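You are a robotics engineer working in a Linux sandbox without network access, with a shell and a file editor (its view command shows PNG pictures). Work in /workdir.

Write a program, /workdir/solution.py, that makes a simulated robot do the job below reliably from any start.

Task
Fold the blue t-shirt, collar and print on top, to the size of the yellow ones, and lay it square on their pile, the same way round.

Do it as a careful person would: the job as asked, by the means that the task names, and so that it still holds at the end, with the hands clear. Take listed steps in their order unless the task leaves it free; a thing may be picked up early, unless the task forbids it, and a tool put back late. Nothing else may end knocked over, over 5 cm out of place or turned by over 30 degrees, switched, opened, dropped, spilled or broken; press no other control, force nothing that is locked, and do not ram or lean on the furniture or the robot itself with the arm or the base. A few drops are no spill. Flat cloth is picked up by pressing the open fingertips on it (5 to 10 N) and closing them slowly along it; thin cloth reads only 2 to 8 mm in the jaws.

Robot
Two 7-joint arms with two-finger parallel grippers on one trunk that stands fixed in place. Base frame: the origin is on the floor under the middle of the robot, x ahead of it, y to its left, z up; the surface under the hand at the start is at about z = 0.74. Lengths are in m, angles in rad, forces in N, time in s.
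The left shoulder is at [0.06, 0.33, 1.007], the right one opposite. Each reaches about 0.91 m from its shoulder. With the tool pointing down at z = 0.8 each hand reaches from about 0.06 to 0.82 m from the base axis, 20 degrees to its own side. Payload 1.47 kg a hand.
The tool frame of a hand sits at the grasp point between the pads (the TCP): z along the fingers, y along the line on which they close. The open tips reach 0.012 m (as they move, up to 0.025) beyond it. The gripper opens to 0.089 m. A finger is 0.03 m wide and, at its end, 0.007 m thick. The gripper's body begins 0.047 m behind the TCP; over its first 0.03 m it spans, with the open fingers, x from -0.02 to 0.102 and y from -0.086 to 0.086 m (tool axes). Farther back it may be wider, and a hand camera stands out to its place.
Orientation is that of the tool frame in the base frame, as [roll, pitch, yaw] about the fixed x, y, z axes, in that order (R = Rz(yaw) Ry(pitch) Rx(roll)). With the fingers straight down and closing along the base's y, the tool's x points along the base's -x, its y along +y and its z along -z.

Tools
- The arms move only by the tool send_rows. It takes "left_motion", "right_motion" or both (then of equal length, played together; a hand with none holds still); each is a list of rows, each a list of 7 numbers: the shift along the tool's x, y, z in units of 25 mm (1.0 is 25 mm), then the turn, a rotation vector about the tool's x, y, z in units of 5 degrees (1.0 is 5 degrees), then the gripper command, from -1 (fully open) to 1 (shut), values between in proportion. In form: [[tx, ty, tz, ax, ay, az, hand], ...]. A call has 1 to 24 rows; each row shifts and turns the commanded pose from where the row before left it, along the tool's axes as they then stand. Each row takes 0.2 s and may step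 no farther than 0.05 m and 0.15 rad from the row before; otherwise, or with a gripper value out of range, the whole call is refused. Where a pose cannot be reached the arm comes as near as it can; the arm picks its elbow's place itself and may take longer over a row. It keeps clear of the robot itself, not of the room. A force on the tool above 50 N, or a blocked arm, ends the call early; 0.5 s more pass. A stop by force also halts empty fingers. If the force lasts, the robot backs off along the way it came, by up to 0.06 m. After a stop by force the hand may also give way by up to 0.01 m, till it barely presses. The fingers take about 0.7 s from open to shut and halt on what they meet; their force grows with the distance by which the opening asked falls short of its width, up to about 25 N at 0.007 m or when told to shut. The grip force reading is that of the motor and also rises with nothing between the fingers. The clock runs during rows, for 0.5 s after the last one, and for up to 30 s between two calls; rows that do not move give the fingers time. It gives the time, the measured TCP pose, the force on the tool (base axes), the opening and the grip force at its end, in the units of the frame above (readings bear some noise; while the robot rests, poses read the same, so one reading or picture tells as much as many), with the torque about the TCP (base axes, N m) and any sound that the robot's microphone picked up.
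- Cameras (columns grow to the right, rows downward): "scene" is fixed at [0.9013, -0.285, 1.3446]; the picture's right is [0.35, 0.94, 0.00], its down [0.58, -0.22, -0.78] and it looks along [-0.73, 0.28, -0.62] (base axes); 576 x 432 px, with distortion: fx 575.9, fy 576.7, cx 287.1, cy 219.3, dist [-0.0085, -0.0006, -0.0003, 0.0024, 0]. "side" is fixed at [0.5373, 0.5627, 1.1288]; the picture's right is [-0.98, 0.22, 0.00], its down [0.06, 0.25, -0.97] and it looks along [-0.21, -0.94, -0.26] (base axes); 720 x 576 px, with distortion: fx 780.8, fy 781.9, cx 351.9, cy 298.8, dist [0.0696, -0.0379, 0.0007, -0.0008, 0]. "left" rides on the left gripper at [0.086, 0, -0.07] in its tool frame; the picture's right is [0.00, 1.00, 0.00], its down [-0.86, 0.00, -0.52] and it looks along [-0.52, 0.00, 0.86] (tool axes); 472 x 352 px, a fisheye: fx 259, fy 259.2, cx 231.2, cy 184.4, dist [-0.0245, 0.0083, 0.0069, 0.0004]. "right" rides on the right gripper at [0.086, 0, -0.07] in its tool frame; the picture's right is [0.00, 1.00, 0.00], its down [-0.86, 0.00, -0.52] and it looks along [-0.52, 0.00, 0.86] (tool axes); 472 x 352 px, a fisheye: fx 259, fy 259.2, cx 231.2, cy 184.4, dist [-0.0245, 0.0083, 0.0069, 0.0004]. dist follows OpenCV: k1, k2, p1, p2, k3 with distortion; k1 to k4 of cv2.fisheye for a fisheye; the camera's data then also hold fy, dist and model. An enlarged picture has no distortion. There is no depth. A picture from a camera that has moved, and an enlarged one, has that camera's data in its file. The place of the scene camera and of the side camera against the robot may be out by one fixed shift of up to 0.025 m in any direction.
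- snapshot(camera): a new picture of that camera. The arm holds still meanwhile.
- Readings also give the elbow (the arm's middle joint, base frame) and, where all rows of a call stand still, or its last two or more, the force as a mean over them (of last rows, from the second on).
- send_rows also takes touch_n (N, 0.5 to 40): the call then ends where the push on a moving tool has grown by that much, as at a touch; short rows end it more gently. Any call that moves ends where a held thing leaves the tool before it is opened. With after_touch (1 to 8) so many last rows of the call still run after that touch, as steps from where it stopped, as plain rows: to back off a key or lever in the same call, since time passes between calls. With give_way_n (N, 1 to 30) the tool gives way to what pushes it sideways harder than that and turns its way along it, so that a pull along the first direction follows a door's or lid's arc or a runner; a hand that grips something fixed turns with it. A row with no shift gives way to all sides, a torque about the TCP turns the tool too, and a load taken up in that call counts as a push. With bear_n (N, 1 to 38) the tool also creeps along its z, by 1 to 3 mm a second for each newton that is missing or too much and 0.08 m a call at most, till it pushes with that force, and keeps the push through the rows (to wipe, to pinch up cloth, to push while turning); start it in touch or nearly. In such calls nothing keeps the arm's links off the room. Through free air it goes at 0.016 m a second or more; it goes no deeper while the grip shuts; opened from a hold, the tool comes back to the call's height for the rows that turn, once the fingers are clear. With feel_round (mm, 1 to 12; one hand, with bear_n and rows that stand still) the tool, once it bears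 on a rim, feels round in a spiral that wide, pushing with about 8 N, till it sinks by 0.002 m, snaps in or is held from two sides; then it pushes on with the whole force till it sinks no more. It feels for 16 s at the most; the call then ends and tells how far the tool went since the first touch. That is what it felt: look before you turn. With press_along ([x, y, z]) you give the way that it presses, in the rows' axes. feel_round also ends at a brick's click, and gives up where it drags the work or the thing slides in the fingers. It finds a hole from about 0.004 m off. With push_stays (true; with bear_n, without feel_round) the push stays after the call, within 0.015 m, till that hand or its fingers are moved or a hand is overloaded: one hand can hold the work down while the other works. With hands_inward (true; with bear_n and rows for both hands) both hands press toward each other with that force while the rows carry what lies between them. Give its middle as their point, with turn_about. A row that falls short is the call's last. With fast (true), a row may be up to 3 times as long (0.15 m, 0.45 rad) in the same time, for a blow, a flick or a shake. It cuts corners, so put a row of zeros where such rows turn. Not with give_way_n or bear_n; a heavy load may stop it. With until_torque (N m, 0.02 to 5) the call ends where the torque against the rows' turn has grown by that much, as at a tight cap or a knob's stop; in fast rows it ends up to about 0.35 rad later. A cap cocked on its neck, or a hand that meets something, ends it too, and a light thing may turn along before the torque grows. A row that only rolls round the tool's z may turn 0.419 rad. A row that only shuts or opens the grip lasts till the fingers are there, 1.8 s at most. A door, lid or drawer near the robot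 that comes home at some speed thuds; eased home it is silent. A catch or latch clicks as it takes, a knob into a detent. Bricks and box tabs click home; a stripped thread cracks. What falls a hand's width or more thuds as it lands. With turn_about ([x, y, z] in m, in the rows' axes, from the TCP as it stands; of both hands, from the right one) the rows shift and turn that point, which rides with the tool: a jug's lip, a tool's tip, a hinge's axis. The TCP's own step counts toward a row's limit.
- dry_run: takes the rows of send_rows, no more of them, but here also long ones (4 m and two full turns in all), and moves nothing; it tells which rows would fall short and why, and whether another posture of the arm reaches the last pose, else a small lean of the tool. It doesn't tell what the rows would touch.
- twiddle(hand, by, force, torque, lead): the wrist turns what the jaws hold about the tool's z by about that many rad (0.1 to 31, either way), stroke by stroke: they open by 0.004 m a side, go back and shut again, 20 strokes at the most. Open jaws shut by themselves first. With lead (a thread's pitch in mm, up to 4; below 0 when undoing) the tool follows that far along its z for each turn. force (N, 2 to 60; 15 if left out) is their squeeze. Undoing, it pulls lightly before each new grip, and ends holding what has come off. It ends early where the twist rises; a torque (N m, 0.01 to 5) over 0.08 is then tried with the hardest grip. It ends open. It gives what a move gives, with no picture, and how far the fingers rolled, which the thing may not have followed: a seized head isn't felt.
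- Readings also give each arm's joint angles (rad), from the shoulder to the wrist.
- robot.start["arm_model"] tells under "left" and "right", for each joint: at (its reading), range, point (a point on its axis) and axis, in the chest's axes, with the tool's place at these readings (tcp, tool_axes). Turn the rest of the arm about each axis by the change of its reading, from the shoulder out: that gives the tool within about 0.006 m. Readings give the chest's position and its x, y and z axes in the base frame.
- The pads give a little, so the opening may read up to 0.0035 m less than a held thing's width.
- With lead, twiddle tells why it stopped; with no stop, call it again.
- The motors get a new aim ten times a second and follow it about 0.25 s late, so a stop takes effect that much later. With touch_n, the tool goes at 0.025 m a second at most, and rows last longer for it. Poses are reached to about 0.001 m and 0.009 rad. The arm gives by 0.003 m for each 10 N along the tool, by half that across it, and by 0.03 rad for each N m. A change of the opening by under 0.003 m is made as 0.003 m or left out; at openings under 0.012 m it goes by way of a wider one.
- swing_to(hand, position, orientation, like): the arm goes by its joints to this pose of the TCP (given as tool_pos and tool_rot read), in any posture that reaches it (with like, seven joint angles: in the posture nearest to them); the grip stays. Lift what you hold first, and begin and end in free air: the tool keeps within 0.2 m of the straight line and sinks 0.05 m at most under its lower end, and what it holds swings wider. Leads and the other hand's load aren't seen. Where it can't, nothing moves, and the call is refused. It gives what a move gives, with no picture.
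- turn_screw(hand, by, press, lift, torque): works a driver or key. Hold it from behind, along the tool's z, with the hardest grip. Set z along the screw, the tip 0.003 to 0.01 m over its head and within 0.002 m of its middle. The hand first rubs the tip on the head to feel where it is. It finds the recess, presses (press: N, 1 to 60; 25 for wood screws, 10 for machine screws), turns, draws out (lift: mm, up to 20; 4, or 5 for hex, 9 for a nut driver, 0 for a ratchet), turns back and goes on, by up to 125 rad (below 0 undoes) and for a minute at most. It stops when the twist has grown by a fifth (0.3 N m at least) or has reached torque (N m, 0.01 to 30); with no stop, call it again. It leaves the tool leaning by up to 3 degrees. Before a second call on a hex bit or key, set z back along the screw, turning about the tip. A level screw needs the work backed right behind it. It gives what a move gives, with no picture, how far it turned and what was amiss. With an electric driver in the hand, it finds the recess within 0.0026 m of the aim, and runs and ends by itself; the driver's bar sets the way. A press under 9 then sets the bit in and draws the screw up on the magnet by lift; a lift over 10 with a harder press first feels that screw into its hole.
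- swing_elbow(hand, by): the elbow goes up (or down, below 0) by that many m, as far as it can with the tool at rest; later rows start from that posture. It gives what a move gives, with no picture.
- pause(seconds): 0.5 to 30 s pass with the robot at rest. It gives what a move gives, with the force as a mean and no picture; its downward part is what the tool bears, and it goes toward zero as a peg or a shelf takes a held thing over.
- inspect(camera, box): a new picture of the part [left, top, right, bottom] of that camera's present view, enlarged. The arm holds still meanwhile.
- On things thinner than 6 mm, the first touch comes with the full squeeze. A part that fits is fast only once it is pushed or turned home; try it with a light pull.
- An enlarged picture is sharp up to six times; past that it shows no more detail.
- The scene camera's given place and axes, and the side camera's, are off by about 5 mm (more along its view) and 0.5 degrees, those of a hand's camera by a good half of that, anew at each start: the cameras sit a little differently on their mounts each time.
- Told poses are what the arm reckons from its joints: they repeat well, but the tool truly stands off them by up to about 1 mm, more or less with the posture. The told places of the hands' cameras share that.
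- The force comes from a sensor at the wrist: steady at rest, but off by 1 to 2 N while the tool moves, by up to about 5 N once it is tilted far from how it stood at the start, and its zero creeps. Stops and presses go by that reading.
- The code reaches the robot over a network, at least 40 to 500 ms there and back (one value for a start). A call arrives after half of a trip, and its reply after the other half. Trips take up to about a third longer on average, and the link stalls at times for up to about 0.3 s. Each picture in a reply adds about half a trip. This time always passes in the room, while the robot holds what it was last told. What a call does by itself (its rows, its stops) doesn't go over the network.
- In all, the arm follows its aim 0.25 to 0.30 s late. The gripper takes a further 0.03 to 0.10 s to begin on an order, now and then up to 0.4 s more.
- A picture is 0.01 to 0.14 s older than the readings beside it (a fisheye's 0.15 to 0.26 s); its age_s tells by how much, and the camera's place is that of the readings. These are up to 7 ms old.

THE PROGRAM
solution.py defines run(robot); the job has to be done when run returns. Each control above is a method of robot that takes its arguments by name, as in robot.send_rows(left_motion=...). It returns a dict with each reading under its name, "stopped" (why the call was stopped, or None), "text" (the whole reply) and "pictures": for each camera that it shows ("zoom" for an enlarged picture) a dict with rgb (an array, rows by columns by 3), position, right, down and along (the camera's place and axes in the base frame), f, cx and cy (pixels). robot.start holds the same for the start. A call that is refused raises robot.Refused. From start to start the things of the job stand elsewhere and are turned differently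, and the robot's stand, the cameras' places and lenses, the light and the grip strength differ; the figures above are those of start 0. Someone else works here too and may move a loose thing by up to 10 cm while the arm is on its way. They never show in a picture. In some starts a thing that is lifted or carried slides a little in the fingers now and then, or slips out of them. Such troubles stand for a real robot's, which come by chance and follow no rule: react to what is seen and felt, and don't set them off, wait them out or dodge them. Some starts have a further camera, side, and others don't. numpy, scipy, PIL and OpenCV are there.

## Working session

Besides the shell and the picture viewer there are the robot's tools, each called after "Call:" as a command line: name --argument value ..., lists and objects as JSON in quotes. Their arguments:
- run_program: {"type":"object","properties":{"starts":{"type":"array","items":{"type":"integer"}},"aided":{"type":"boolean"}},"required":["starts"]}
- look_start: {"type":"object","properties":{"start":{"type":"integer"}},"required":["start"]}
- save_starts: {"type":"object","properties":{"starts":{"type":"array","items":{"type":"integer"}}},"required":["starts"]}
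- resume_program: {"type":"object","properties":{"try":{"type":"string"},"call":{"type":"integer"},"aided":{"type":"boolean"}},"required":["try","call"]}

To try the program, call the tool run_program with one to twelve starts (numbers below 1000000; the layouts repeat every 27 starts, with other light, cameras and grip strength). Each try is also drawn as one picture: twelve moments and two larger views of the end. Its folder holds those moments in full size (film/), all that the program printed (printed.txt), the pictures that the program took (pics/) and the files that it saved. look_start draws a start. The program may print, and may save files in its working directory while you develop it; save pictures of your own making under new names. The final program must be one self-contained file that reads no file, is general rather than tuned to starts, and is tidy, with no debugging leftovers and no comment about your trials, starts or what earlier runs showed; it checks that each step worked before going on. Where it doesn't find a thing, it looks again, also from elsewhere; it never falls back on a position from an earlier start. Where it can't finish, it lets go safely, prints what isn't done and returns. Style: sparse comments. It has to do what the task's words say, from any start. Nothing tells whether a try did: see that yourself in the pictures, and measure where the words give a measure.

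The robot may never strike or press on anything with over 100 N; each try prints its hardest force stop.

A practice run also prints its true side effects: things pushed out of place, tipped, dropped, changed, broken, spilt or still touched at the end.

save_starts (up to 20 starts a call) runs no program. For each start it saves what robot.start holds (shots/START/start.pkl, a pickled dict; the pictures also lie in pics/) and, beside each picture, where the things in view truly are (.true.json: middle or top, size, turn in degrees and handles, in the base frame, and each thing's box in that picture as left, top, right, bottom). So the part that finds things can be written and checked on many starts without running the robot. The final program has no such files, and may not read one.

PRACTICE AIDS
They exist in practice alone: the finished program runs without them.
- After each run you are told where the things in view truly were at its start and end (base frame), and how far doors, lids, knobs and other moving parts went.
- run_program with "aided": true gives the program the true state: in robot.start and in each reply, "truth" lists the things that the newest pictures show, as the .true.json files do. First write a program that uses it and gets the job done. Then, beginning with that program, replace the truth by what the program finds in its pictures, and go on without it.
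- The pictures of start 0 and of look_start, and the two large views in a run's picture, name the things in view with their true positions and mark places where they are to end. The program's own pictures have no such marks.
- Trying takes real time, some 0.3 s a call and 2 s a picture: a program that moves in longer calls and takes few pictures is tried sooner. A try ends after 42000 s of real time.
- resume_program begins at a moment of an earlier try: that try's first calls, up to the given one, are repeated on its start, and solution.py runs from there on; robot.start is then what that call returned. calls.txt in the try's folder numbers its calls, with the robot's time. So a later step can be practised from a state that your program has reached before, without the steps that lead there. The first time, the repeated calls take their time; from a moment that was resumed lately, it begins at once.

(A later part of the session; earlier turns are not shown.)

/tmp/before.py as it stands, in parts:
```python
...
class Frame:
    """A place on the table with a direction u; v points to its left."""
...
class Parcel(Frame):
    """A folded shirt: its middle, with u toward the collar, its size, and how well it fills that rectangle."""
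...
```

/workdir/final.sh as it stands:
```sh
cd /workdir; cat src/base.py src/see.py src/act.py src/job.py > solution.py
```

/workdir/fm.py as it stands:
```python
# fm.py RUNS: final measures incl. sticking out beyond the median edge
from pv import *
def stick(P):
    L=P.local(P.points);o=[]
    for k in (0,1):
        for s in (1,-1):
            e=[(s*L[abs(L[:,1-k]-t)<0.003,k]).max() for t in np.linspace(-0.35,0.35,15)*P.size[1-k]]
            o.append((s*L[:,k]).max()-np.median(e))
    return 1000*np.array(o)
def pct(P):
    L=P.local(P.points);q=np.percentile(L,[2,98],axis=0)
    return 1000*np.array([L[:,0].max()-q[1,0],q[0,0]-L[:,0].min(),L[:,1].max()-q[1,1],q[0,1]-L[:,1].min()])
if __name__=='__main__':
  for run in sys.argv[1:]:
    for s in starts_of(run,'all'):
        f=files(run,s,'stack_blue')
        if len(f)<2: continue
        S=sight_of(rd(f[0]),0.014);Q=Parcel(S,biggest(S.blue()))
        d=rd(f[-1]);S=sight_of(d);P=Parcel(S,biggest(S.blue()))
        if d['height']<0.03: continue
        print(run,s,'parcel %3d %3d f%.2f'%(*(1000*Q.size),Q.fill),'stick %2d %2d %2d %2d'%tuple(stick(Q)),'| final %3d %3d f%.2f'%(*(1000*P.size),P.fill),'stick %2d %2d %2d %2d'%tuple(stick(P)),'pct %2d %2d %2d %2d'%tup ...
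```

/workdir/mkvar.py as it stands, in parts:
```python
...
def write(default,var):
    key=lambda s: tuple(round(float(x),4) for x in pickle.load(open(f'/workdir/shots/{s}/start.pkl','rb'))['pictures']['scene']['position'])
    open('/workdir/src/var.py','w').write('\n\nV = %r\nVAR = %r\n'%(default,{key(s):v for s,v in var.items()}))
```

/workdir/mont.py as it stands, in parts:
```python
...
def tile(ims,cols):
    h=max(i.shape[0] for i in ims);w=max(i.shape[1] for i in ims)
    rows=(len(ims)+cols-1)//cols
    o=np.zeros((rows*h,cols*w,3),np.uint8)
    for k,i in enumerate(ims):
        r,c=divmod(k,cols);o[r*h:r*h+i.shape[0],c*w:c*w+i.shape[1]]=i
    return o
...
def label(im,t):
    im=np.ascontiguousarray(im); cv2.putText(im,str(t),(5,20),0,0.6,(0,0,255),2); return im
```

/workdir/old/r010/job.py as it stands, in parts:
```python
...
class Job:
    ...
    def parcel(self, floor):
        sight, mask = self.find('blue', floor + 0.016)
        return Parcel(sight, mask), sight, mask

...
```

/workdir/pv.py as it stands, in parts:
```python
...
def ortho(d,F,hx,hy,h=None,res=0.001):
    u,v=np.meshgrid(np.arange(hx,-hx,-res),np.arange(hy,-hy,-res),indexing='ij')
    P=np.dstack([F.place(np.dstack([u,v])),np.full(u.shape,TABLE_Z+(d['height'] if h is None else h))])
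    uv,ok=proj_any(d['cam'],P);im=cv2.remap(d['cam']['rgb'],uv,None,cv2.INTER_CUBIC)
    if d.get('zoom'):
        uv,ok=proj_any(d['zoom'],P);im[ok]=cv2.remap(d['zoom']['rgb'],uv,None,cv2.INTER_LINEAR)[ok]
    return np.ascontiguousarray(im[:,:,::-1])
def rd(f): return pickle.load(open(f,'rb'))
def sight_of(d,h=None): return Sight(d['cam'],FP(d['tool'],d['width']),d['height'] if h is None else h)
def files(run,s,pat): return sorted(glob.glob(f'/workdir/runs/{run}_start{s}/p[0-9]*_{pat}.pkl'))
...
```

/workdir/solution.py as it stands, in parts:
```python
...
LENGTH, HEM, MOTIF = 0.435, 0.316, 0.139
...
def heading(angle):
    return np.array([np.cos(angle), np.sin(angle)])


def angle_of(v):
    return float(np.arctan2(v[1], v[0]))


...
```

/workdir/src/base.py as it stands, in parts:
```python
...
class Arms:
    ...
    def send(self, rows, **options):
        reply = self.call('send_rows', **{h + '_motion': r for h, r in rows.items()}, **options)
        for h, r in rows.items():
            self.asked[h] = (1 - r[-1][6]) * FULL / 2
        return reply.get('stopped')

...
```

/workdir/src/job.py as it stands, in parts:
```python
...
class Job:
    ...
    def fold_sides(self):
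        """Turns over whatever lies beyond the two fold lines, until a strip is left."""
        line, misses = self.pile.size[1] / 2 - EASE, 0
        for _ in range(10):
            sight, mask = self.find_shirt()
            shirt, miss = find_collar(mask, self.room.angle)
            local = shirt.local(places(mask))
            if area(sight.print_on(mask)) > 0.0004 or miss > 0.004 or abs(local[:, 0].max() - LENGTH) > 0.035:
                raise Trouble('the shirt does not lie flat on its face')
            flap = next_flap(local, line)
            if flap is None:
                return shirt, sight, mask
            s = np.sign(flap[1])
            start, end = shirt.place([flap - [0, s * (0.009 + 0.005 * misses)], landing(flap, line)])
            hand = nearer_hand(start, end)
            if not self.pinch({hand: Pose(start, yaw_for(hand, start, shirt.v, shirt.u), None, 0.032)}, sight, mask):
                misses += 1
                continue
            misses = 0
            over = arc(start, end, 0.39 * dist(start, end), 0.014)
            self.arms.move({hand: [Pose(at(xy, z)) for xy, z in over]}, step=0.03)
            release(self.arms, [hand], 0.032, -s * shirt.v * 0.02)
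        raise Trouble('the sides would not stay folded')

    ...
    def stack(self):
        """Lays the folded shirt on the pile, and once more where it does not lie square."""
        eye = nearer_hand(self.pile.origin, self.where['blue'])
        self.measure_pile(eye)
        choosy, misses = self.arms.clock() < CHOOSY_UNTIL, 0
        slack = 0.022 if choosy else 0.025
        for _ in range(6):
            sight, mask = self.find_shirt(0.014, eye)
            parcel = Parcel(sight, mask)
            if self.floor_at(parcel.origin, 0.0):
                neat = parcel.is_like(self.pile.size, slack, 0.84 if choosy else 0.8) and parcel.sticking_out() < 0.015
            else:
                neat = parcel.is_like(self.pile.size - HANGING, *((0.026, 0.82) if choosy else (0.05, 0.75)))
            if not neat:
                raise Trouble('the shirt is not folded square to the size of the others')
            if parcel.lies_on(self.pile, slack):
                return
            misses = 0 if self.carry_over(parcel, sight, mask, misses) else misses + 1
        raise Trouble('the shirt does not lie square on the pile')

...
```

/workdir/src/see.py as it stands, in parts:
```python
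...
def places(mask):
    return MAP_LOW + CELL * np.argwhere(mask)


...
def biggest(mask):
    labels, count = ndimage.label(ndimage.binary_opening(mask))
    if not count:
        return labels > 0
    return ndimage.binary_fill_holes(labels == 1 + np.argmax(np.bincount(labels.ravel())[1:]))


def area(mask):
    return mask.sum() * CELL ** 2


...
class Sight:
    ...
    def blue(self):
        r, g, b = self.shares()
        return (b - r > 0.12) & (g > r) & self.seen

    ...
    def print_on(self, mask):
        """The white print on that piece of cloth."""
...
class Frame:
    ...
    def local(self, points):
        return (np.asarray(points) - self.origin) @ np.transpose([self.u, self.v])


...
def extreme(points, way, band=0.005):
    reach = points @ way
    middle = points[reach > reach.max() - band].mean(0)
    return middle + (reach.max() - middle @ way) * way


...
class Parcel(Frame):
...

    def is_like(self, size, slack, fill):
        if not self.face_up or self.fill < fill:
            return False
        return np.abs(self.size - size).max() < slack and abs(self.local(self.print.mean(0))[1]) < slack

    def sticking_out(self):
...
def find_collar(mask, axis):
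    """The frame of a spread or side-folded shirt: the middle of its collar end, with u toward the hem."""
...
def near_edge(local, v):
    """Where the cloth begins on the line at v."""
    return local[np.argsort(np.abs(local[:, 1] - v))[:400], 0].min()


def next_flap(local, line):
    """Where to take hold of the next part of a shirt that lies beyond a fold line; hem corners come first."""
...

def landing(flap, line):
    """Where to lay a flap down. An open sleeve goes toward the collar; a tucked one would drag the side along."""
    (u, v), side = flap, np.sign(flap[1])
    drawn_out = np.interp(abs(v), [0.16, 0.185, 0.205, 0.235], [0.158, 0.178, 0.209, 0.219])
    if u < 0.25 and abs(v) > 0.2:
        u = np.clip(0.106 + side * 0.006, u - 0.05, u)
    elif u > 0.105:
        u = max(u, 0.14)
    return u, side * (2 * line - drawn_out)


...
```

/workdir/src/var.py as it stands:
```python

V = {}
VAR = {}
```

```bash
cd /workdir; python3 - <<'E'
def sub(f,a,b):
    s=open(f).read();assert s.count(a)==1,(f,a);open(f,'w').write(s.replace(a,b))
sub('src/see.py','''def landing(flap, line):
    """Where to lay a flap down. An open sleeve goes toward the collar; a tucked one would drag the side along."""
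    (u, v), side = flap, np.sign(flap[1])
    drawn_out = np.interp(abs(v), [0.16, 0.185, 0.205, 0.235], [0.158, 0.178, 0.209, 0.219])
    if u < 0.25 and abs(v) > 0.2:
        u = np.clip(0.106 + side * 0.006, u - 0.05, u)
    elif u > 0.105:
        u = max(u, 0.14)
    return u, side * (2 * line - drawn_out)
''','''def landing(flap, local, line):
    """Where to lay a flap down. An open sleeve goes toward the collar, a tucked one nearly straight across."""
    u, out, side = flap[0], abs(flap[1]), np.sign(flap[1])
    drawn_out = HEM / 2
    if u < 0.25 and out > 0.2:
        u = np.clip(0.106 + side * 0.006, u - 0.05, u)
        drawn_out = np.interp(out, [0.2, 0.205, 0.235], [0.201, 0.209, 0.219])
    elif u < 0.25 and out > 0.16:  # the blunter a tucked sleeve, the sooner it pulls the side along
        flank = np.mean([-near_edge(local[:, ::-1] * [-side, 1], t) for t in (0.03, 0.07, 0.12, 0.17, 0.22)])
        u, drawn_out = u - 0.01, np.clip(0.12 + 1.5 * (out - flank), out - 0.035, out + 0.01)
    return u, side * (2 * line - drawn_out)
''')
sub('src/job.py','landing(flap, line)','landing(flap, local, line)')
sub('src/see.py','''    def is_like(self, size, slack, fill):
        if not self.face_up or self.fill < fill:
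            return False
        return np.abs(self.size - size).max() < slack and abs(self.local(self.print.mean(0))[1]) < slack
''','''    def off_middle(self):
        return abs(self.local(self.print.mean(0))[1])

    def is_like(self, size, slack, fill):
        return self.face_up and self.fill >= fill and np.abs(self.size - size).max() < slack and self.off_middle() < slack
''')
sub('src/job.py',"            if not neat:\n","            if not neat or (choosy and parcel.off_middle() > 0.016):\n")
E
printf "\nV = {'resume': 1, 'tries': 1}\nVAR = {}\n" > src/var.py; sh build.sh
cat > t31.py <<'E'
from fs import *
for s in (419,420,426,429,430,412,422,405):
  run='038' if s>416 else '036'
  for f,d,c in rd(f'/tmp/tops_{run}_{s}.pkl'):
    S=sight_of(d,0.004);m=biggest(S.blue());p=places(m)
    if not 0.07<area(m)<0.125 or area(S.print_on(m))>0.0004: continue
    sh,miss=find_collar(m,angle_of(extreme(p,heading(0.15),0.06)-extreme(p,-heading(0.15),0.02)));L=sh.local(p);fl=next_flap(L,0.0725)
    if miss>0.004 or fl is None or abs(L[:,0].max()-LENGTH)>0.03: continue
    sg=np.sign(fl[1]);T=(0.03,0.07,0.12,0.17,0.22)
    print(s,os.path.basename(f)[:3],(1000*fl).round(),(1000*np.array(landing(fl,L,0.0725))).round(),'flank %.1f %.1f'%(1000*np.mean([(sg*L[np.abs(L[:,0]-u)<0.005,1]).max() for u in T]),1000*np.mean([-near_edge(L[:,::-1]*[-sg,1],t) for t in T])))
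E
head -5 lib.py; python3 t31.py
```

```text
import sys,pickle,glob,os,json,re
from mont import tile,label,load
exec(''.join(open(f'/workdir/src/{k}.py').read() for k in ('base','see','act','job')))
class FP:
    def __init__(s,tool,w=FULL): s.t,s.width=tool,w
419 073 [ 125. -192.] [115.  23.] flank 160.4 159.9
419 085 [129. 216.] [112. -68.] flank 156.4 154.9
419 089 [129. 217.] [112. -68.] flank 156.5 155.8
419 181 [   7. -210.] [ 7. 66.] flank 154.7 154.1
419 338 [ 127. -230.] [100.  72.] flank 166.5 164.1
419 349 [117. 210.] [112. -66.] flank 145.8 145.6
419 352 [116. 210.] [112. -66.] flank 146.3 146.2
420 072 [ 110. -175.] [100.  15.] flank 148.9 148.6
420 085 [128. 231.] [112. -73.] flank 167.3 166.9
426 067 [ 115. -195.] [105.  51.] flank 147.4 145.1
426 080 [134. 227.] [112. -71.] flank 168.2 166.2
429 073 [ 109. -185.] [99. 20.] flank 156.1 154.9
429 085 [137. 221.] [112. -69.] flank 161.4 161.0
429 225 [ 117. -172.] [107.  20.] flank 144.1 142.5
429 236 [132. 230.] [112. -72.] flank 158.0 157.3
430 073 [ 189. -173.] [179.  38.] flank 118.0 116.8
430 085 [147. 220.] [112. -69.] flank 161.8 161.4
412 066 [414. 161.] [414. -13.] flank 170.8 169.8
412 079 [ 134. -225.] [100.  71.] flank 161.9 159.7
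412 091 [159. 191.] [149. -56.] flank 137.3 136.6
422 074 [ 145. -221.] [100.  69.] flank 155.0 153.0
422 086 [148. 200.] [138. -55.] flank 147.4 146.5
422 090 [146. 199.] [136. -54.] flank 147.0 146.6
405 072 [ 119. -237.] [100.  74.] flank 172.7 170.4
405 084 [131. 213.] [112. -67.] flank 158.1 156.6
405 088 [131. 213.] [112. -67.] flank 159.0 157.8
```

Call:
resume_program --try "038_start420" --call 54

```text
start 420: the program ran to its end; ended at 278 s after 82 calls; force stops 0; side effects: none; picture: runs/039_start420/film.png
truly, at the start (base frame, m): blue t-shirt middle [0.542, -0.26, 0.772], its own corners (two of the hem, then the upper outer ends) [[0.464, -0.242, 0.741], [0.536, -0.254, 0.741], [0.561, -0.368, 0.741], [0.51, -0.17, 0.741]], the middle of its top edge [0.616, -0.305, 0.745], 21% lying open; folded yellow t-shirt middle [0.423, -0.033, 0.771], turned -79.0 degrees; folded yellow t-shirt middle [0.434, -0.021, 0.75], turned -81.0 degrees
truly, at the end (base frame, m): blue t-shirt middle [0.408, -0.037, 0.797], its own corners (two of the hem, then the upper outer ends) [[0.457, -0.024, 0.791], [0.477, -0.063, 0.795], [0.426, -0.043, 0.791], [0.432, 0.029, 0.795]], the middle of its top edge [0.517, -0.005, 0.783], 27% lying open
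The blue t-shirt lies folded on the pile.
```

Call:
resume_program --try "038_start419" --call 53

```text
start 419: the program ran to its end; ended at 318 s after 81 calls; force stops 0; side effects: none; picture: runs/040_start419/film.png
truly, at the start (base frame, m): blue t-shirt middle [0.494, -0.03, 0.772], its own corners (two of the hem, then the upper outer ends) [[0.421, -0.061, 0.741], [0.486, -0.029, 0.741], [0.573, -0.107, 0.741], [0.416, 0.024, 0.741]], the middle of its top edge [0.58, -0.024, 0.745], 21% lying open; folded yellow t-shirt middle [0.494, 0.244, 0.771], turned -74.0 degrees; folded yellow t-shirt middle [0.503, 0.256, 0.75], turned -76.0 degrees
truly, at the end (base frame, m): blue t-shirt middle [0.495, 0.239, 0.799], its own corners (two of the hem, then the upper outer ends) [[0.557, 0.28, 0.783], [0.543, 0.216, 0.798], [0.496, 0.257, 0.812], [0.548, 0.248, 0.791]], the middle of its top edge [0.603, 0.267, 0.783], 25% lying open
The blue t-shirt lies folded on the pile.
```

Call:
resume_program --try "038_start429" --call 54

```text
start 429: the program ran to its end; ended at 284 s after 84 calls; force stops 0; side effects: none; picture: runs/041_start429/film.png
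truly, at the start (base frame, m): blue t-shirt middle [0.631, -0.028, 0.772], its own corners (two of the hem, then the upper outer ends) [[0.552, -0.02, 0.741], [0.625, -0.023, 0.741], [0.665, -0.133, 0.741], [0.589, 0.056, 0.741]], the middle of its top edge [0.711, -0.063, 0.745], 20% lying open; folded yellow t-shirt middle [0.467, 0.254, 0.771], turned -88.0 degrees; folded yellow t-shirt middle [0.477, 0.259, 0.75], turned -90.0 degrees
truly, at the end (base frame, m): blue t-shirt middle [0.458, 0.26, 0.798], its own corners (two of the hem, then the upper outer ends) [[0.507, 0.259, 0.787], [0.532, 0.23, 0.786], [0.466, 0.269, 0.81], [0.447, 0.3, 0.804]], the middle of its top edge [0.568, 0.263, 0.783], 26% lying open
The blue t-shirt lies folded on the pile.
```

```bash
cd /workdir; grep -h CHECK runs/039_start420/log.txt runs/040_start419/log.txt runs/041_start429/log.txt; cat > t32.py <<'E'
# t32.py run:start ...: stage views and measures of resumed dev runs
from pv import *
U=[0.03,0.07,0.12,0.17,0.22,0.26,0.30,0.34,0.38];ims=[]
for a in sys.argv[1:]:
    run,s=a.split(':');fs=files(run,s,'fold_sides_blue');ps=files(run,s,'stack_blue')
    for f in fs[:2]+fs[-1:]+ps[:1]+ps[-1:]:
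        d=rd(f);S=sight_of(d);m=biggest(S.blue());p=places(m)
        if f==fs[-1]:
            sh,_=find_collar(m,angle_of(extreme(p,heading(0.15),0.06)-extreme(p,-heading(0.15),0.02)));L=sh.local(p)
            print(a,*[' '.join('%3d'%(1000*(sg*L[np.abs(L[:,0]-u)<0.005,1]).max()) for u in U)+' |' for sg in (-1,1)])
        if f in ps: print('   off %d'%(1000*Parcel(S,m).off_middle()))
        ims.append(label(ortho(d,Frame((p.min(0)+p.max(0))/2,0),0.24,0.19,res=0.0012),'%s %s'%(s,os.path.basename(f)[:3])))
cv2.imwrite('v/b.png',tile(ims,5))
E
python3 t32.py 039:420 040:419 041:429
```

```text
CHECK table [227. 186.] fill 0.86 up True pile [228. 189.] 
CHECK laid [220. 191.] fill 0.87 up True pile [228. 189.] ('edges', [[-7.0, -4.0], [2.0, 9.0]], 'angle 3.0')
CHECK table [214. 172.] fill 0.92 up True pile [226. 188.] 
CHECK laid [215. 192.] fill 0.85 up True pile [226. 188.] ('edges', [[2.0, -1.0], [-12.0, 4.0]], 'angle 2.5')
CHECK table [225. 181.] fill 0.86 up True pile [226. 188.] 
CHECK laid [214. 188.] fill 0.89 up True pile [226. 188.] ('edges', [[-4.0, -0.0], [-8.0, 0.0]], 'angle 0.0')
039:420  72  76  74  77  77  77  75  71  68 |  72  74  72  72  72  71  70  72  70 |
   off 7
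   off 9
040:419  70  74  71  70  69  68  67  65  64 |  73  82  82  79  79  78  75  74  67 |
   off 4
   off 6
041:429  68  79  81  79  79  76  73  69  64 |  72  74  73  71  68  63  67  70  66 |
   off 2
   off 2
```

View /workdir/v/b.png

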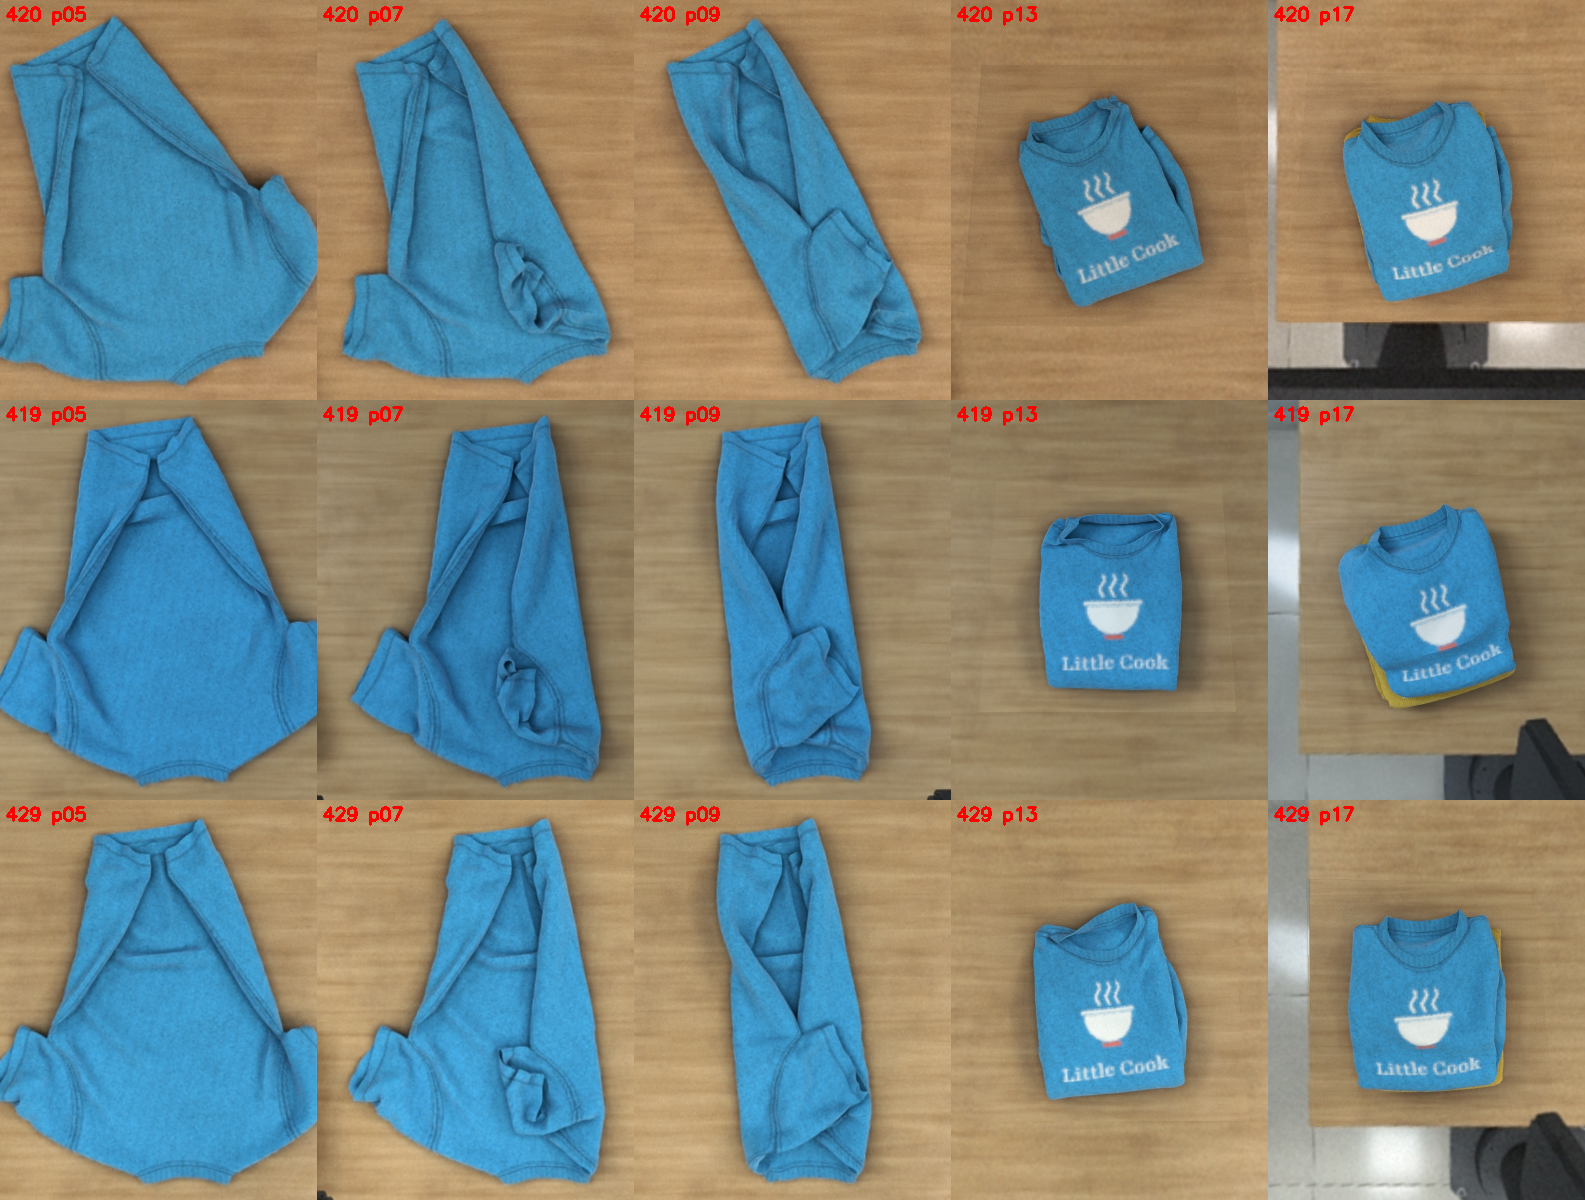

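```bash
cd /workdir; sh final.sh; cp solution.py old/final_042.py; mkdir -p old/src_042; cp src/*.py old/src_042/; python3 - <<'E'
import cv2,numpy as np,glob
ims=[]
for r in ('038_start424','038_start425','038_start426','028_start316','028_start317','038_start423'):
    im=cv2.imread(f'/workdir/runs/{r}/film.png');ims.append(cv2.putText(im[600:1000,40:600].copy(),r,(10,20),0,0.7,(0,0,255),2))
cv2.imwrite('/workdir/v/b.png',np.vstack([np.hstack(ims[:3]),np.hstack(ims[3:])]))
E
```

```text
(no output)
```

View /workdir/v/b.png

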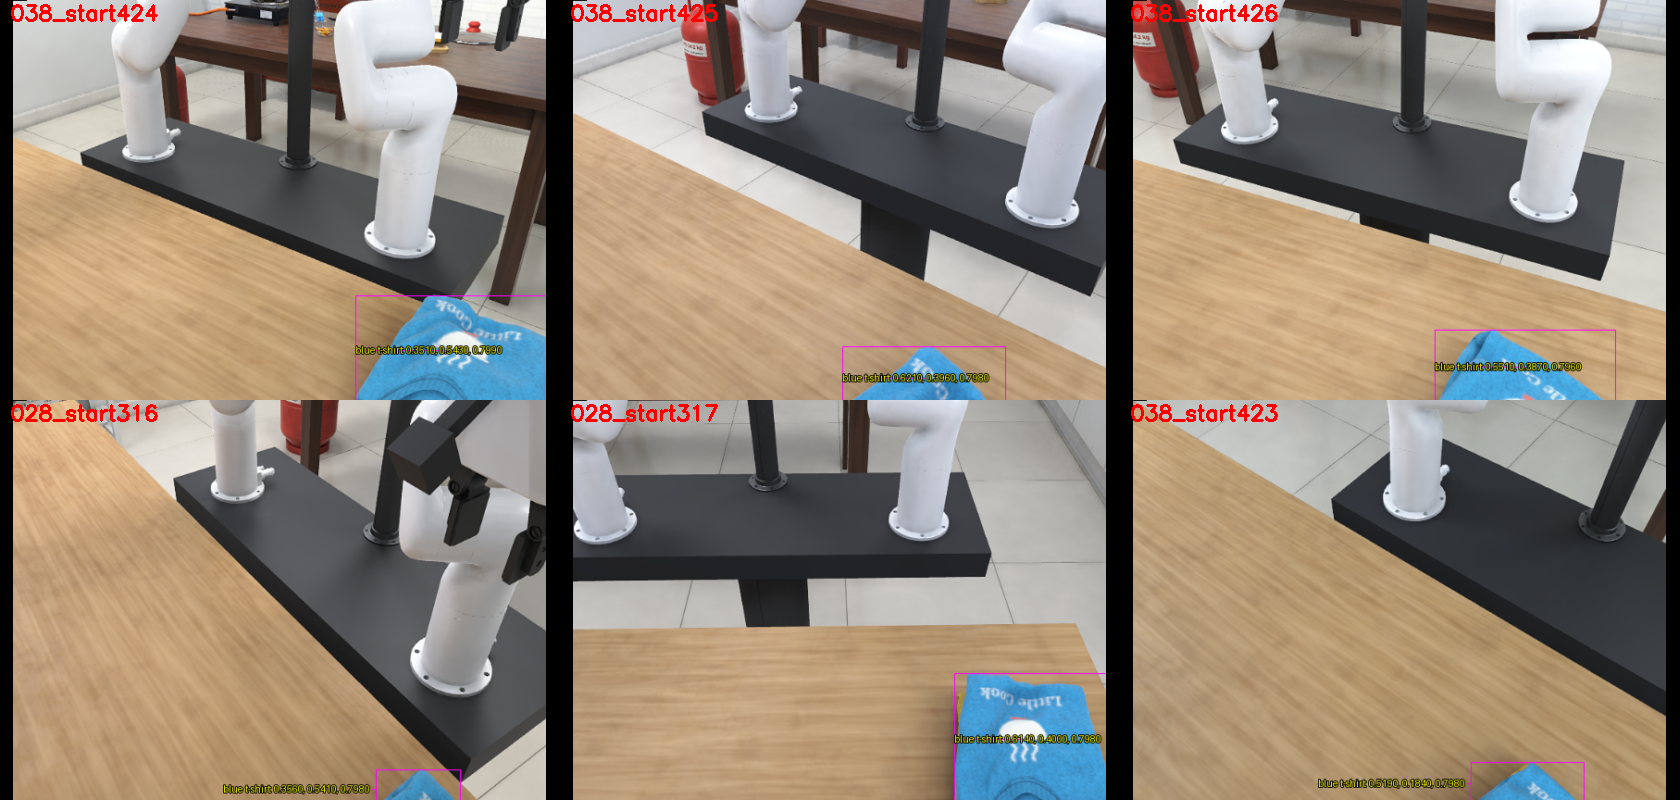

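```bash
cd /workdir; cmp solution.py old/final_042.py && echo final; grep -n -E "truth|V\[|V\.get|open\(|pickle" solution.py; awk 'length>130' solution.py
```

```text
final
```

Call:
run_program --starts '[436,439,444,445,446,447,448,451,452,453,456,457]' --aided false

```text
start 436: the program ran to its end; ended at 248 s after 106 calls; force stops 0; side effects: none; picture: runs/042_start436/film.png
truly, at the start (base frame, m): blue t-shirt middle [0.515, -0.133, 0.772], its own corners (two of the hem, then the upper outer ends) [[0.444, -0.169, 0.741], [0.507, -0.132, 0.741], [0.6, -0.204, 0.741], [0.434, -0.085, 0.741]], the middle of its top edge [0.601, -0.12, 0.745], 21% lying open; folded yellow t-shirt middle [0.558, 0.152, 0.771], turned -88.0 degrees; folded yellow t-shirt middle [0.568, 0.156, 0.75], turned -91.0 degrees
truly, at the end (base frame, m): blue t-shirt middle [0.55, 0.152, 0.798], its own corners (two of the hem, then the upper outer ends) [[0.604, 0.151, 0.783], [0.609, 0.13, 0.784], [0.596, 0.205, 0.813], [0.595, 0.106, 0.802]], the middle of its top edge [0.668, 0.143, 0.783], 25% lying open
The blue t-shirt lies folded on the pile.

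start 439: the program ran to its end; ended at 289 s after 110 calls; force stops 0; side effects: none; picture: runs/042_start439/film.png
truly, at the start (base frame, m): blue t-shirt middle [0.678, -0.233, 0.772], its own corners (two of the hem, then the upper outer ends) [[0.601, -0.252, 0.741], [0.671, -0.231, 0.741], [0.745, -0.321, 0.741], [0.61, -0.168, 0.741]], the middle of its top edge [0.765, -0.24, 0.745], 20% lying open; folded yellow t-shirt middle [0.61, 0.046, 0.771], turned -106.0 degrees; folded yellow t-shirt middle [0.62, 0.047, 0.75], turned -108.0 degrees
truly, at the end (base frame, m): blue t-shirt middle [0.602, 0.044, 0.797], its own corners (two of the hem, then the upper outer ends) [[0.655, 0.007, 0.793], [0.638, -0.004, 0.791], [0.662, 0.081, 0.807], [0.604, 0.078, 0.797]], the middle of its top edge [0.717, 0.014, 0.783], 26% lying open
The blue t-shirt lies folded on the pile.

start 444: the program ran to its end; ended at 259 s after 110 calls; force stops 0; side effects: none; picture: runs/042_start444/film.png
truly, at the start (base frame, m): blue t-shirt middle [0.527, -0.113, 0.772], its own corners (two of the hem, then the upper outer ends) [[0.45, -0.094, 0.741], [0.521, -0.107, 0.741], [0.545, -0.222, 0.741], [0.497, -0.023, 0.741]], the middle of its top edge [0.6, -0.159, 0.745], 21% lying open; folded yellow t-shirt middle [0.453, 0.194, 0.771], turned -111.0 degrees; folded yellow t-shirt middle [0.463, 0.197, 0.75], turned -113.0 degrees
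truly, at the end (base frame, m): blue t-shirt middle [0.447, 0.2, 0.796], its own corners (two of the hem, then the upper outer ends) [[0.504, 0.169, 0.787], [0.493, 0.162, 0.79], [0.493, 0.228, 0.807], [0.438, 0.212, 0.788]], the middle of its top edge [0.559, 0.161, 0.783], 26% lying open
The blue t-shirt lies folded on the pile.

start 445: the program ran to its end; ended at 241 s after 108 calls; force stops 0; side effects: none; picture: runs/042_start445/film.png
truly, at the start (base frame, m): blue t-shirt middle [0.573, -0.076, 0.772], its own corners (two of the hem, then the upper outer ends) [[0.496, -0.097, 0.741], [0.566, -0.074, 0.741], [0.641, -0.163, 0.741], [0.504, -0.012, 0.741]], the middle of its top edge [0.66, -0.082, 0.745], 20% lying open; folded yellow t-shirt middle [0.509, 0.165, 0.771], turned -88.0 degrees; folded yellow t-shirt middle [0.519, 0.17, 0.75], turned -90.0 degrees
truly, at the end (base frame, m): blue t-shirt middle [0.5, 0.165, 0.795], its own corners (two of the hem, then the upper outer ends) [[0.557, 0.195, 0.785], [0.574, 0.14, 0.795], [0.54, 0.213, 0.81], [0.529, 0.221, 0.803]], the middle of its top edge [0.616, 0.154, 0.783], 28% lying open
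The blue t-shirt lies folded on the pile.

start 446: the program ran to its end; ended at 274 s after 104 calls; force stops 0; side effects: none; picture: runs/042_start446/film.png
truly, at the start (base frame, m): blue t-shirt middle [0.494, -0.03, 0.772], its own corners (two of the hem, then the upper outer ends) [[0.421, -0.061, 0.741], [0.486, -0.029, 0.741], [0.573, -0.106, 0.741], [0.416, 0.024, 0.741]], the middle of its top edge [0.58, -0.023, 0.745], 21% lying open; folded yellow t-shirt middle [0.494, 0.244, 0.771], turned -74.0 degrees; folded yellow t-shirt middle [0.503, 0.256, 0.75], turned -76.0 degrees
truly, at the end (base frame, m): blue t-shirt middle [0.488, 0.235, 0.797], its own corners (two of the hem, then the upper outer ends) [[0.563, 0.281, 0.787], [0.559, 0.226, 0.787], [0.507, 0.216, 0.791], [0.457, 0.268, 0.797]], the middle of its top edge [0.602, 0.265, 0.783], 28% lying open
The blue t-shirt lies folded on the pile.

start 447: the program ran to its end; ended at 248 s after 105 calls; force stops 0; side effects: none; picture: runs/042_start447/film.png
truly, at the start (base frame, m): blue t-shirt middle [0.542, -0.26, 0.772], its own corners (two of the hem, then the upper outer ends) [[0.464, -0.242, 0.741], [0.536, -0.255, 0.741], [0.561, -0.368, 0.741], [0.51, -0.171, 0.741]], the middle of its top edge [0.616, -0.305, 0.745], 21% lying open; folded yellow t-shirt middle [0.423, -0.033, 0.771], turned -79.0 degrees; folded yellow t-shirt middle [0.434, -0.021, 0.75], turned -81.0 degrees
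truly, at the end (base frame, m): blue t-shirt middle [0.415, -0.031, 0.796], its own corners (two of the hem, then the upper outer ends) [[0.463, -0.029, 0.8], [0.478, -0.05, 0.789], [0.429, -0.044, 0.796], [0.434, 0.017, 0.799]], the middle of its top edge [0.529, -0.001, 0.783], 27% lying open
The blue t-shirt lies folded on the pile.

start 448: the program ran to its end; ended at 254 s after 106 calls; force stops 0; side effects: none; picture: runs/042_start448/film.png
truly, at the start (base frame, m): blue t-shirt middle [0.556, -0.053, 0.772], its own corners (two of the hem, then the upper outer ends) [[0.485, -0.089, 0.741], [0.548, -0.052, 0.741], [0.641, -0.123, 0.741], [0.474, -0.005, 0.741]], the middle of its top edge [0.642, -0.04, 0.745], 21% lying open; folded yellow t-shirt middle [0.568, 0.178, 0.771], turned -80.0 degrees; folded yellow t-shirt middle [0.579, 0.19, 0.75], turned -82.0 degrees
truly, at the end (base frame, m): blue t-shirt middle [0.56, 0.178, 0.796], its own corners (two of the hem, then the upper outer ends) [[0.623, 0.216, 0.79], [0.63, 0.185, 0.791], [0.55, 0.235, 0.808], [0.587, 0.226, 0.803]], the middle of its top edge [0.677, 0.197, 0.783], 27% lying open
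The blue t-shirt lies folded on the pile.

start 451: the program ran to its end; ended at 277 s after 119 calls; force stops 0; side effects: none; picture: runs/042_start451/film.png
truly, at the start (base frame, m): blue t-shirt middle [0.42, 0.319, 0.772], its own corners (two of the hem, then the upper outer ends) [[0.342, 0.303, 0.741], [0.413, 0.321, 0.741], [0.482, 0.228, 0.741], [0.355, 0.387, 0.741]], the middle of its top edge [0.506, 0.307, 0.745], 20% lying open; folded yellow t-shirt middle [0.36, 0.548, 0.771], turned -81.0 degrees; folded yellow t-shirt middle [0.371, 0.559, 0.75], turned -84.0 degrees
truly, at the end (base frame, m): blue t-shirt middle [0.35, 0.541, 0.799], its own corners (two of the hem, then the upper outer ends) [[0.388, 0.55, 0.794], [0.395, 0.504, 0.796], [0.401, 0.596, 0.805], [0.368, 0.524, 0.801]], the middle of its top edge [0.479, 0.537, 0.783], 26% lying open; folded yellow t-shirt middle [0.36, 0.548, 0.771], turned -81.0 degrees; folded yellow t-shirt middle [0.371, 0.559, 0.75], turned -84.0 degrees
The blue t-shirt lies folded on the pile.

start 452: the program ran to its end; ended at 235 s after 105 calls; force stops 0; side effects: none; picture: runs/042_start452/film.png
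truly, at the start (base frame, m): blue t-shirt middle [0.644, 0.162, 0.772], its own corners (two of the hem, then the upper outer ends) [[0.566, 0.177, 0.741], [0.638, 0.167, 0.741], [0.669, 0.055, 0.741], [0.609, 0.25, 0.741]], the middle of its top edge [0.72, 0.12, 0.745], 21% lying open; folded yellow t-shirt middle [0.632, 0.395, 0.771], turned -100.0 degrees; folded yellow t-shirt middle [0.641, 0.392, 0.75], turned -102.0 degrees
truly, at the end (base frame, m): blue t-shirt middle [0.634, 0.395, 0.802], its own corners (two of the hem, then the upper outer ends) [[0.7, 0.402, 0.788], [0.677, 0.343, 0.79], [0.705, 0.426, 0.801], [0.648, 0.406, 0.808]], the middle of its top edge [0.745, 0.364, 0.784], 24% lying open
The blue t-shirt lies folded on the pile.

start 453: the program ran to its end; ended at 283 s after 110 calls; force stops 0; side effects: none; picture: runs/042_start453/film.png
truly, at the start (base frame, m): blue t-shirt middle [0.528, 0.14, 0.772], its own corners (two of the hem, then the upper outer ends) [[0.452, 0.117, 0.741], [0.52, 0.142, 0.741], [0.599, 0.055, 0.741], [0.457, 0.202, 0.741]], the middle of its top edge [0.615, 0.137, 0.745], 21% lying open; folded yellow t-shirt middle [0.56, 0.383, 0.771], turned -101.0 degrees; folded yellow t-shirt middle [0.57, 0.381, 0.75], turned -103.0 degrees
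truly, at the end (base frame, m): blue t-shirt middle [0.551, 0.378, 0.798], its own corners (two of the hem, then the upper outer ends) [[0.621, 0.394, 0.783], [0.597, 0.344, 0.787], [0.565, 0.4, 0.81], [0.58, 0.341, 0.801]], the middle of its top edge [0.658, 0.351, 0.783], 26% lying open
The blue t-shirt lies folded on the pile.

start 456: the program ran to its end; ended at 233 s after 110 calls; force stops 0; side effects: none; picture: runs/042_start456/film.png
truly, at the start (base frame, m): blue t-shirt middle [0.631, -0.028, 0.772], its own corners (two of the hem, then the upper outer ends) [[0.552, -0.02, 0.741], [0.625, -0.023, 0.741], [0.665, -0.133, 0.741], [0.589, 0.056, 0.741]], the middle of its top edge [0.711, -0.063, 0.745], 20% lying open; folded yellow t-shirt middle [0.467, 0.254, 0.771], turned -88.0 degrees; folded yellow t-shirt middle [0.477, 0.259, 0.75], turned -90.0 degrees
truly, at the end (base frame, m): blue t-shirt middle [0.462, 0.252, 0.799], its own corners (two of the hem, then the upper outer ends) [[0.526, 0.275, 0.788], [0.513, 0.224, 0.795], [0.521, 0.299, 0.803], [0.479, 0.24, 0.798]], the middle of its top edge [0.574, 0.258, 0.783], 25% lying open
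The blue t-shirt lies folded on the pile.

start 457: the program ran to its end; ended at 290 s after 109 calls; force stops 0; side effects: none; picture: runs/042_start457/film.png
truly, at the start (base frame, m): blue t-shirt middle [0.604, -0.038, 0.772], its own corners (two of the hem, then the upper outer ends) [[0.525, -0.034, 0.741], [0.598, -0.033, 0.741], [0.642, -0.141, 0.741], [0.558, 0.045, 0.741]], the middle of its top edge [0.685, -0.07, 0.745], 20% lying open; folded yellow t-shirt middle [0.625, 0.233, 0.771], turned -113.0 degrees; folded yellow t-shirt middle [0.634, 0.238, 0.75], turned -116.0 degrees
truly, at the end (base frame, m): blue t-shirt middle [0.619, 0.238, 0.795], its own corners (two of the hem, then the upper outer ends) [[0.705, 0.242, 0.787], [0.658, 0.203, 0.795], [0.685, 0.235, 0.799], [0.643, 0.248, 0.794]], the middle of its top edge [0.732, 0.197, 0.783], 29% lying open
The blue t-shirt lies folded on the pile.
```

```bash
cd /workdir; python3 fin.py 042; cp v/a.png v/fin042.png
```

```text
436 132_right.png size 221 x 180 fill 0.90 angle  -2 stick  6  0  2  2 edges far -2 near -4 left -3 right -2 print off 1
439 138_right.png size 229 x 186 fill 0.88 angle   4 stick  4  2  2  5 edges far  9 near -6 left -1 right -1 print off 5
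444 136_right.png size 227 x 185 fill 0.89 angle   0 stick  7  1  1  5 edges far  9 near-10 left  1 right -4 print off 10
445 133_right.png size 223 x 203 fill 0.91 angle   0 stick  5  1  2  2 edges far -3 near  0 left  7 right  6 print off -4
446 132_right.png size 224 x 203 fill 0.91 angle  -4 stick  4  2  1  2 edges far  3 near -6 left  4 right 15 print off 5
447 130_right.png size 230 x 195 fill 0.89 angle   1 stick  8  1  5  1 edges far  2 near -2 left  8 right  0 print off 7
448 132_right.png size 227 x 190 fill 0.90 angle   6 stick  3  2  2  2 edges far  4 near -3 left 11 right  0 print off -10
451 146_left.png size 232 x 183 fill 0.89 angle  -7 stick  6  2  5  2 edges far 14 near -2 left -6 right 10 print off -8
452 130_left.png size 231 x 175 fill 0.87 angle   7 stick  4  7  3  3 edges far 10 near -9 left  1 right -8 print off 0
453 137_left.png size 222 x 197 fill 0.86 angle   3 stick  9  1  1  3 edges far -4 near -5 left  1 right 11 print off 9
456 136_right.png size 225 x 181 fill 0.87 angle   0 stick 11  1  3  1 edges far  8 near-11 left -5 right -1 print off -5
457 137_left.png size 229 x 199 fill 0.89 angle  -1 stick  6  1  5  3 edges far  4 near -3 left  3 right  6 print off 10
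```

View /workdir/v/fin042.png

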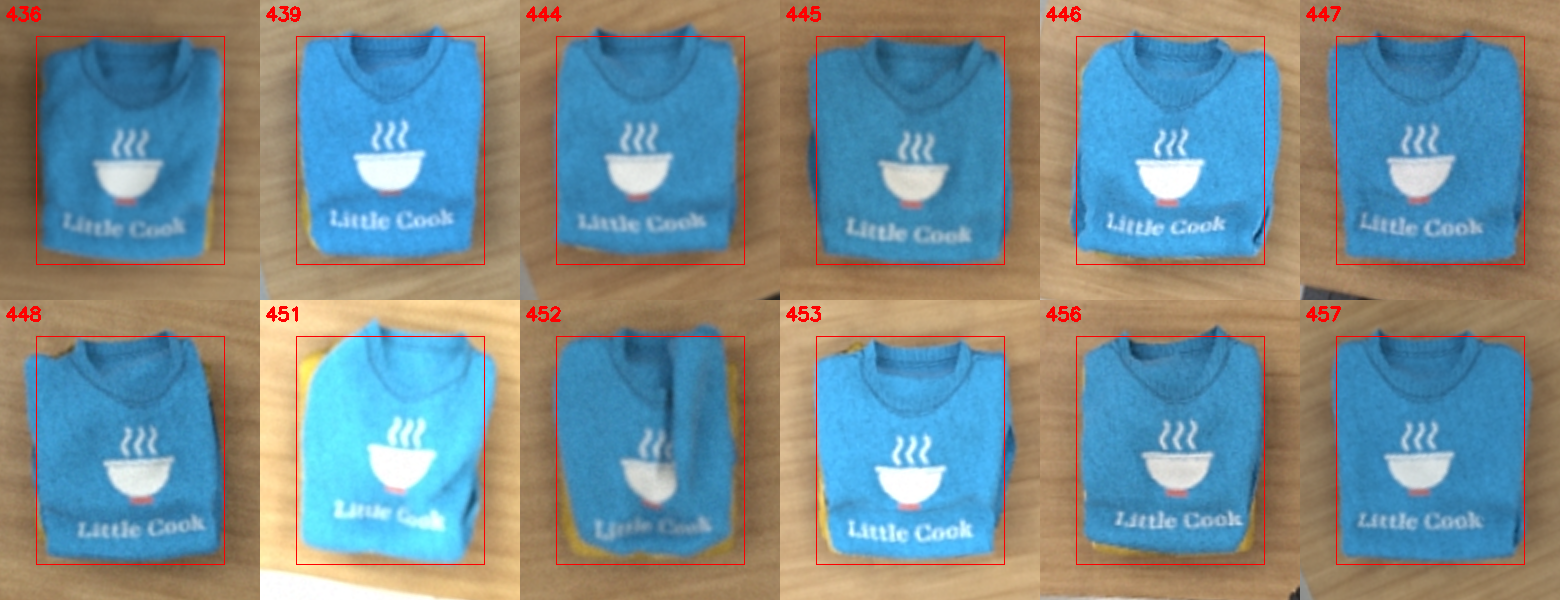

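```bash
cd /workdir; for r in 042_start451 042_start452 038_start424 038_start425 042_start453; do echo $r; tail -18 runs/$r/calls.txt | tr '\n' ';' | sed 's/ s / /g; s/send_rows/R/g'; echo; ls runs/$r/pics | grep png | tail -22 | tr '\n' ' '; echo; done; ls runs/042_start45[12]/film
```

```text
042_start451
102 235.3 pause;103 235.5 snapshot;104 239.7 R;105 241.2 R;106 241.4 snapshot;107 242.9 R;108 246.4 R;109 252.7 R;110 255.3 R;111 255.5 snapshot;112 259.7 R;113 262.6 R;114 267.2 R;115 270.4 swing_to;116 271.6 pause;117 271.8 snapshot;118 273.9 R;119 276.5 R;
016_left.png 020_left.png 025_left.png 029_left.png 030_right.png 045_left.png 050_left.png 051_right.png 073_left.png 077_right.png 088_right.png 094_left.png 097_left.png 106_left.png 109_left.png 113_left.png 114_right.png 125_left.png 129_left.png 133_left.png 139_left.png 146_left.png 
042_start452
88 196.0 R;89 197.0 pause;90 197.1 snapshot;91 201.6 R;92 203.0 R;93 203.1 snapshot;94 204.3 R;95 211.4 R;96 217.6 R;97 219.6 R;98 219.6 snapshot;99 224.7 R;100 226.7 R;101 229.7 R;102 230.8 pause;103 230.8 snapshot;104 232.6 R;105 235.4 R;
011_left.png 015_left.png 019_left.png 022_left.png 026_left.png 027_right.png 040_left.png 045_left.png 046_right.png 067_left.png 071_right.png 081_right.png 086_left.png 089_left.png 098_left.png 101_left.png 102_right.png 111_left.png 114_left.png 118_left.png 124_left.png 130_left.png 
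038_start424
102 244.3 pause;103 244.6 snapshot;104 248.5 R;105 250.1 R;106 250.4 snapshot;107 252.0 R;108 255.2 R;109 261.5 R;110 263.9 R;111 264.2 snapshot;112 269.1 R;113 271.3 R;114 275.1 R;115 277.6 swing_to;116 278.9 pause;117 279.1 snapshot;118 281.2 R;119 283.3 R;
017_left.png 022_left.png 026_left.png 030_left.png 031_right.png 046_left.png 051_left.png 052_right.png 073_left.png 077_right.png 088_right.png 094_left.png 098_left.png 107_left.png 110_left.png 114_left.png 115_right.png 126_left.png 131_left.png 134_left.png 140_left.png 147_left.png 
038_start425
90 222.2 R;91 223.5 pause;92 223.9 snapshot;93 228.9 R;94 230.6 R;95 230.9 snapshot;96 232.6 R;97 236.2 R;98 242.7 R;99 244.2 R;100 244.5 snapshot;101 249.9 R;102 252.2 R;103 255.5 R;104 256.9 pause;105 257.2 snapshot;106 260.2 R;107 263.9 R;
014_left.png 017_left.png 021_left.png 025_left.png 026_right.png 039_left.png 044_left.png 045_right.png 066_left.png 070_right.png 080_right.png 085_left.png 089_left.png 097_left.png 101_left.png 104_left.png 105_right.png 114_left.png 117_left.png 121_left.png 127_left.png 133_left.png 
042_start453
93 237.6 snapshot;94 241.7 R;95 243.3 R;96 243.6 snapshot;97 244.0 snapshot;98 245.6 R;99 252.8 R;100 258.5 R;101 259.7 R;102 259.9 snapshot;103 264.6 R;104 267.6 R;105 273.1 R;106 275.9 swing_to;107 277.1 pause;108 277.4 snapshot;109 279.6 R;110 282.8 R;
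015_left.png 019_left.png 022_left.png 026_left.png 027_right.png 040_left.png 045_left.png 047_right.png 069_left.png 073_right.png 082_left.png 085_left.png 094_left.png 100_right.png 103_left.png 104_right.png 116_left.png 119_left.png 123_left.png 124_right.png 130_left.png 137_left.png 
runs/042_start451/film:
00_0s.png
01_22s.png
02_36s.png
03_65s.png
04_88s.png
05_109s.png
06_122s.png
07_150s.png
08_180s.png
09_212s.png
10_240s.png
11_277s.png

runs/042_start452/film:
00_0s.png
01_20s.png
02_33s.png
03_60s.png
04_72s.png
05_92s.png
06_104s.png
07_128s.png
08_144s.png
09_178s.png
10_202s.png
11_235s.png
```

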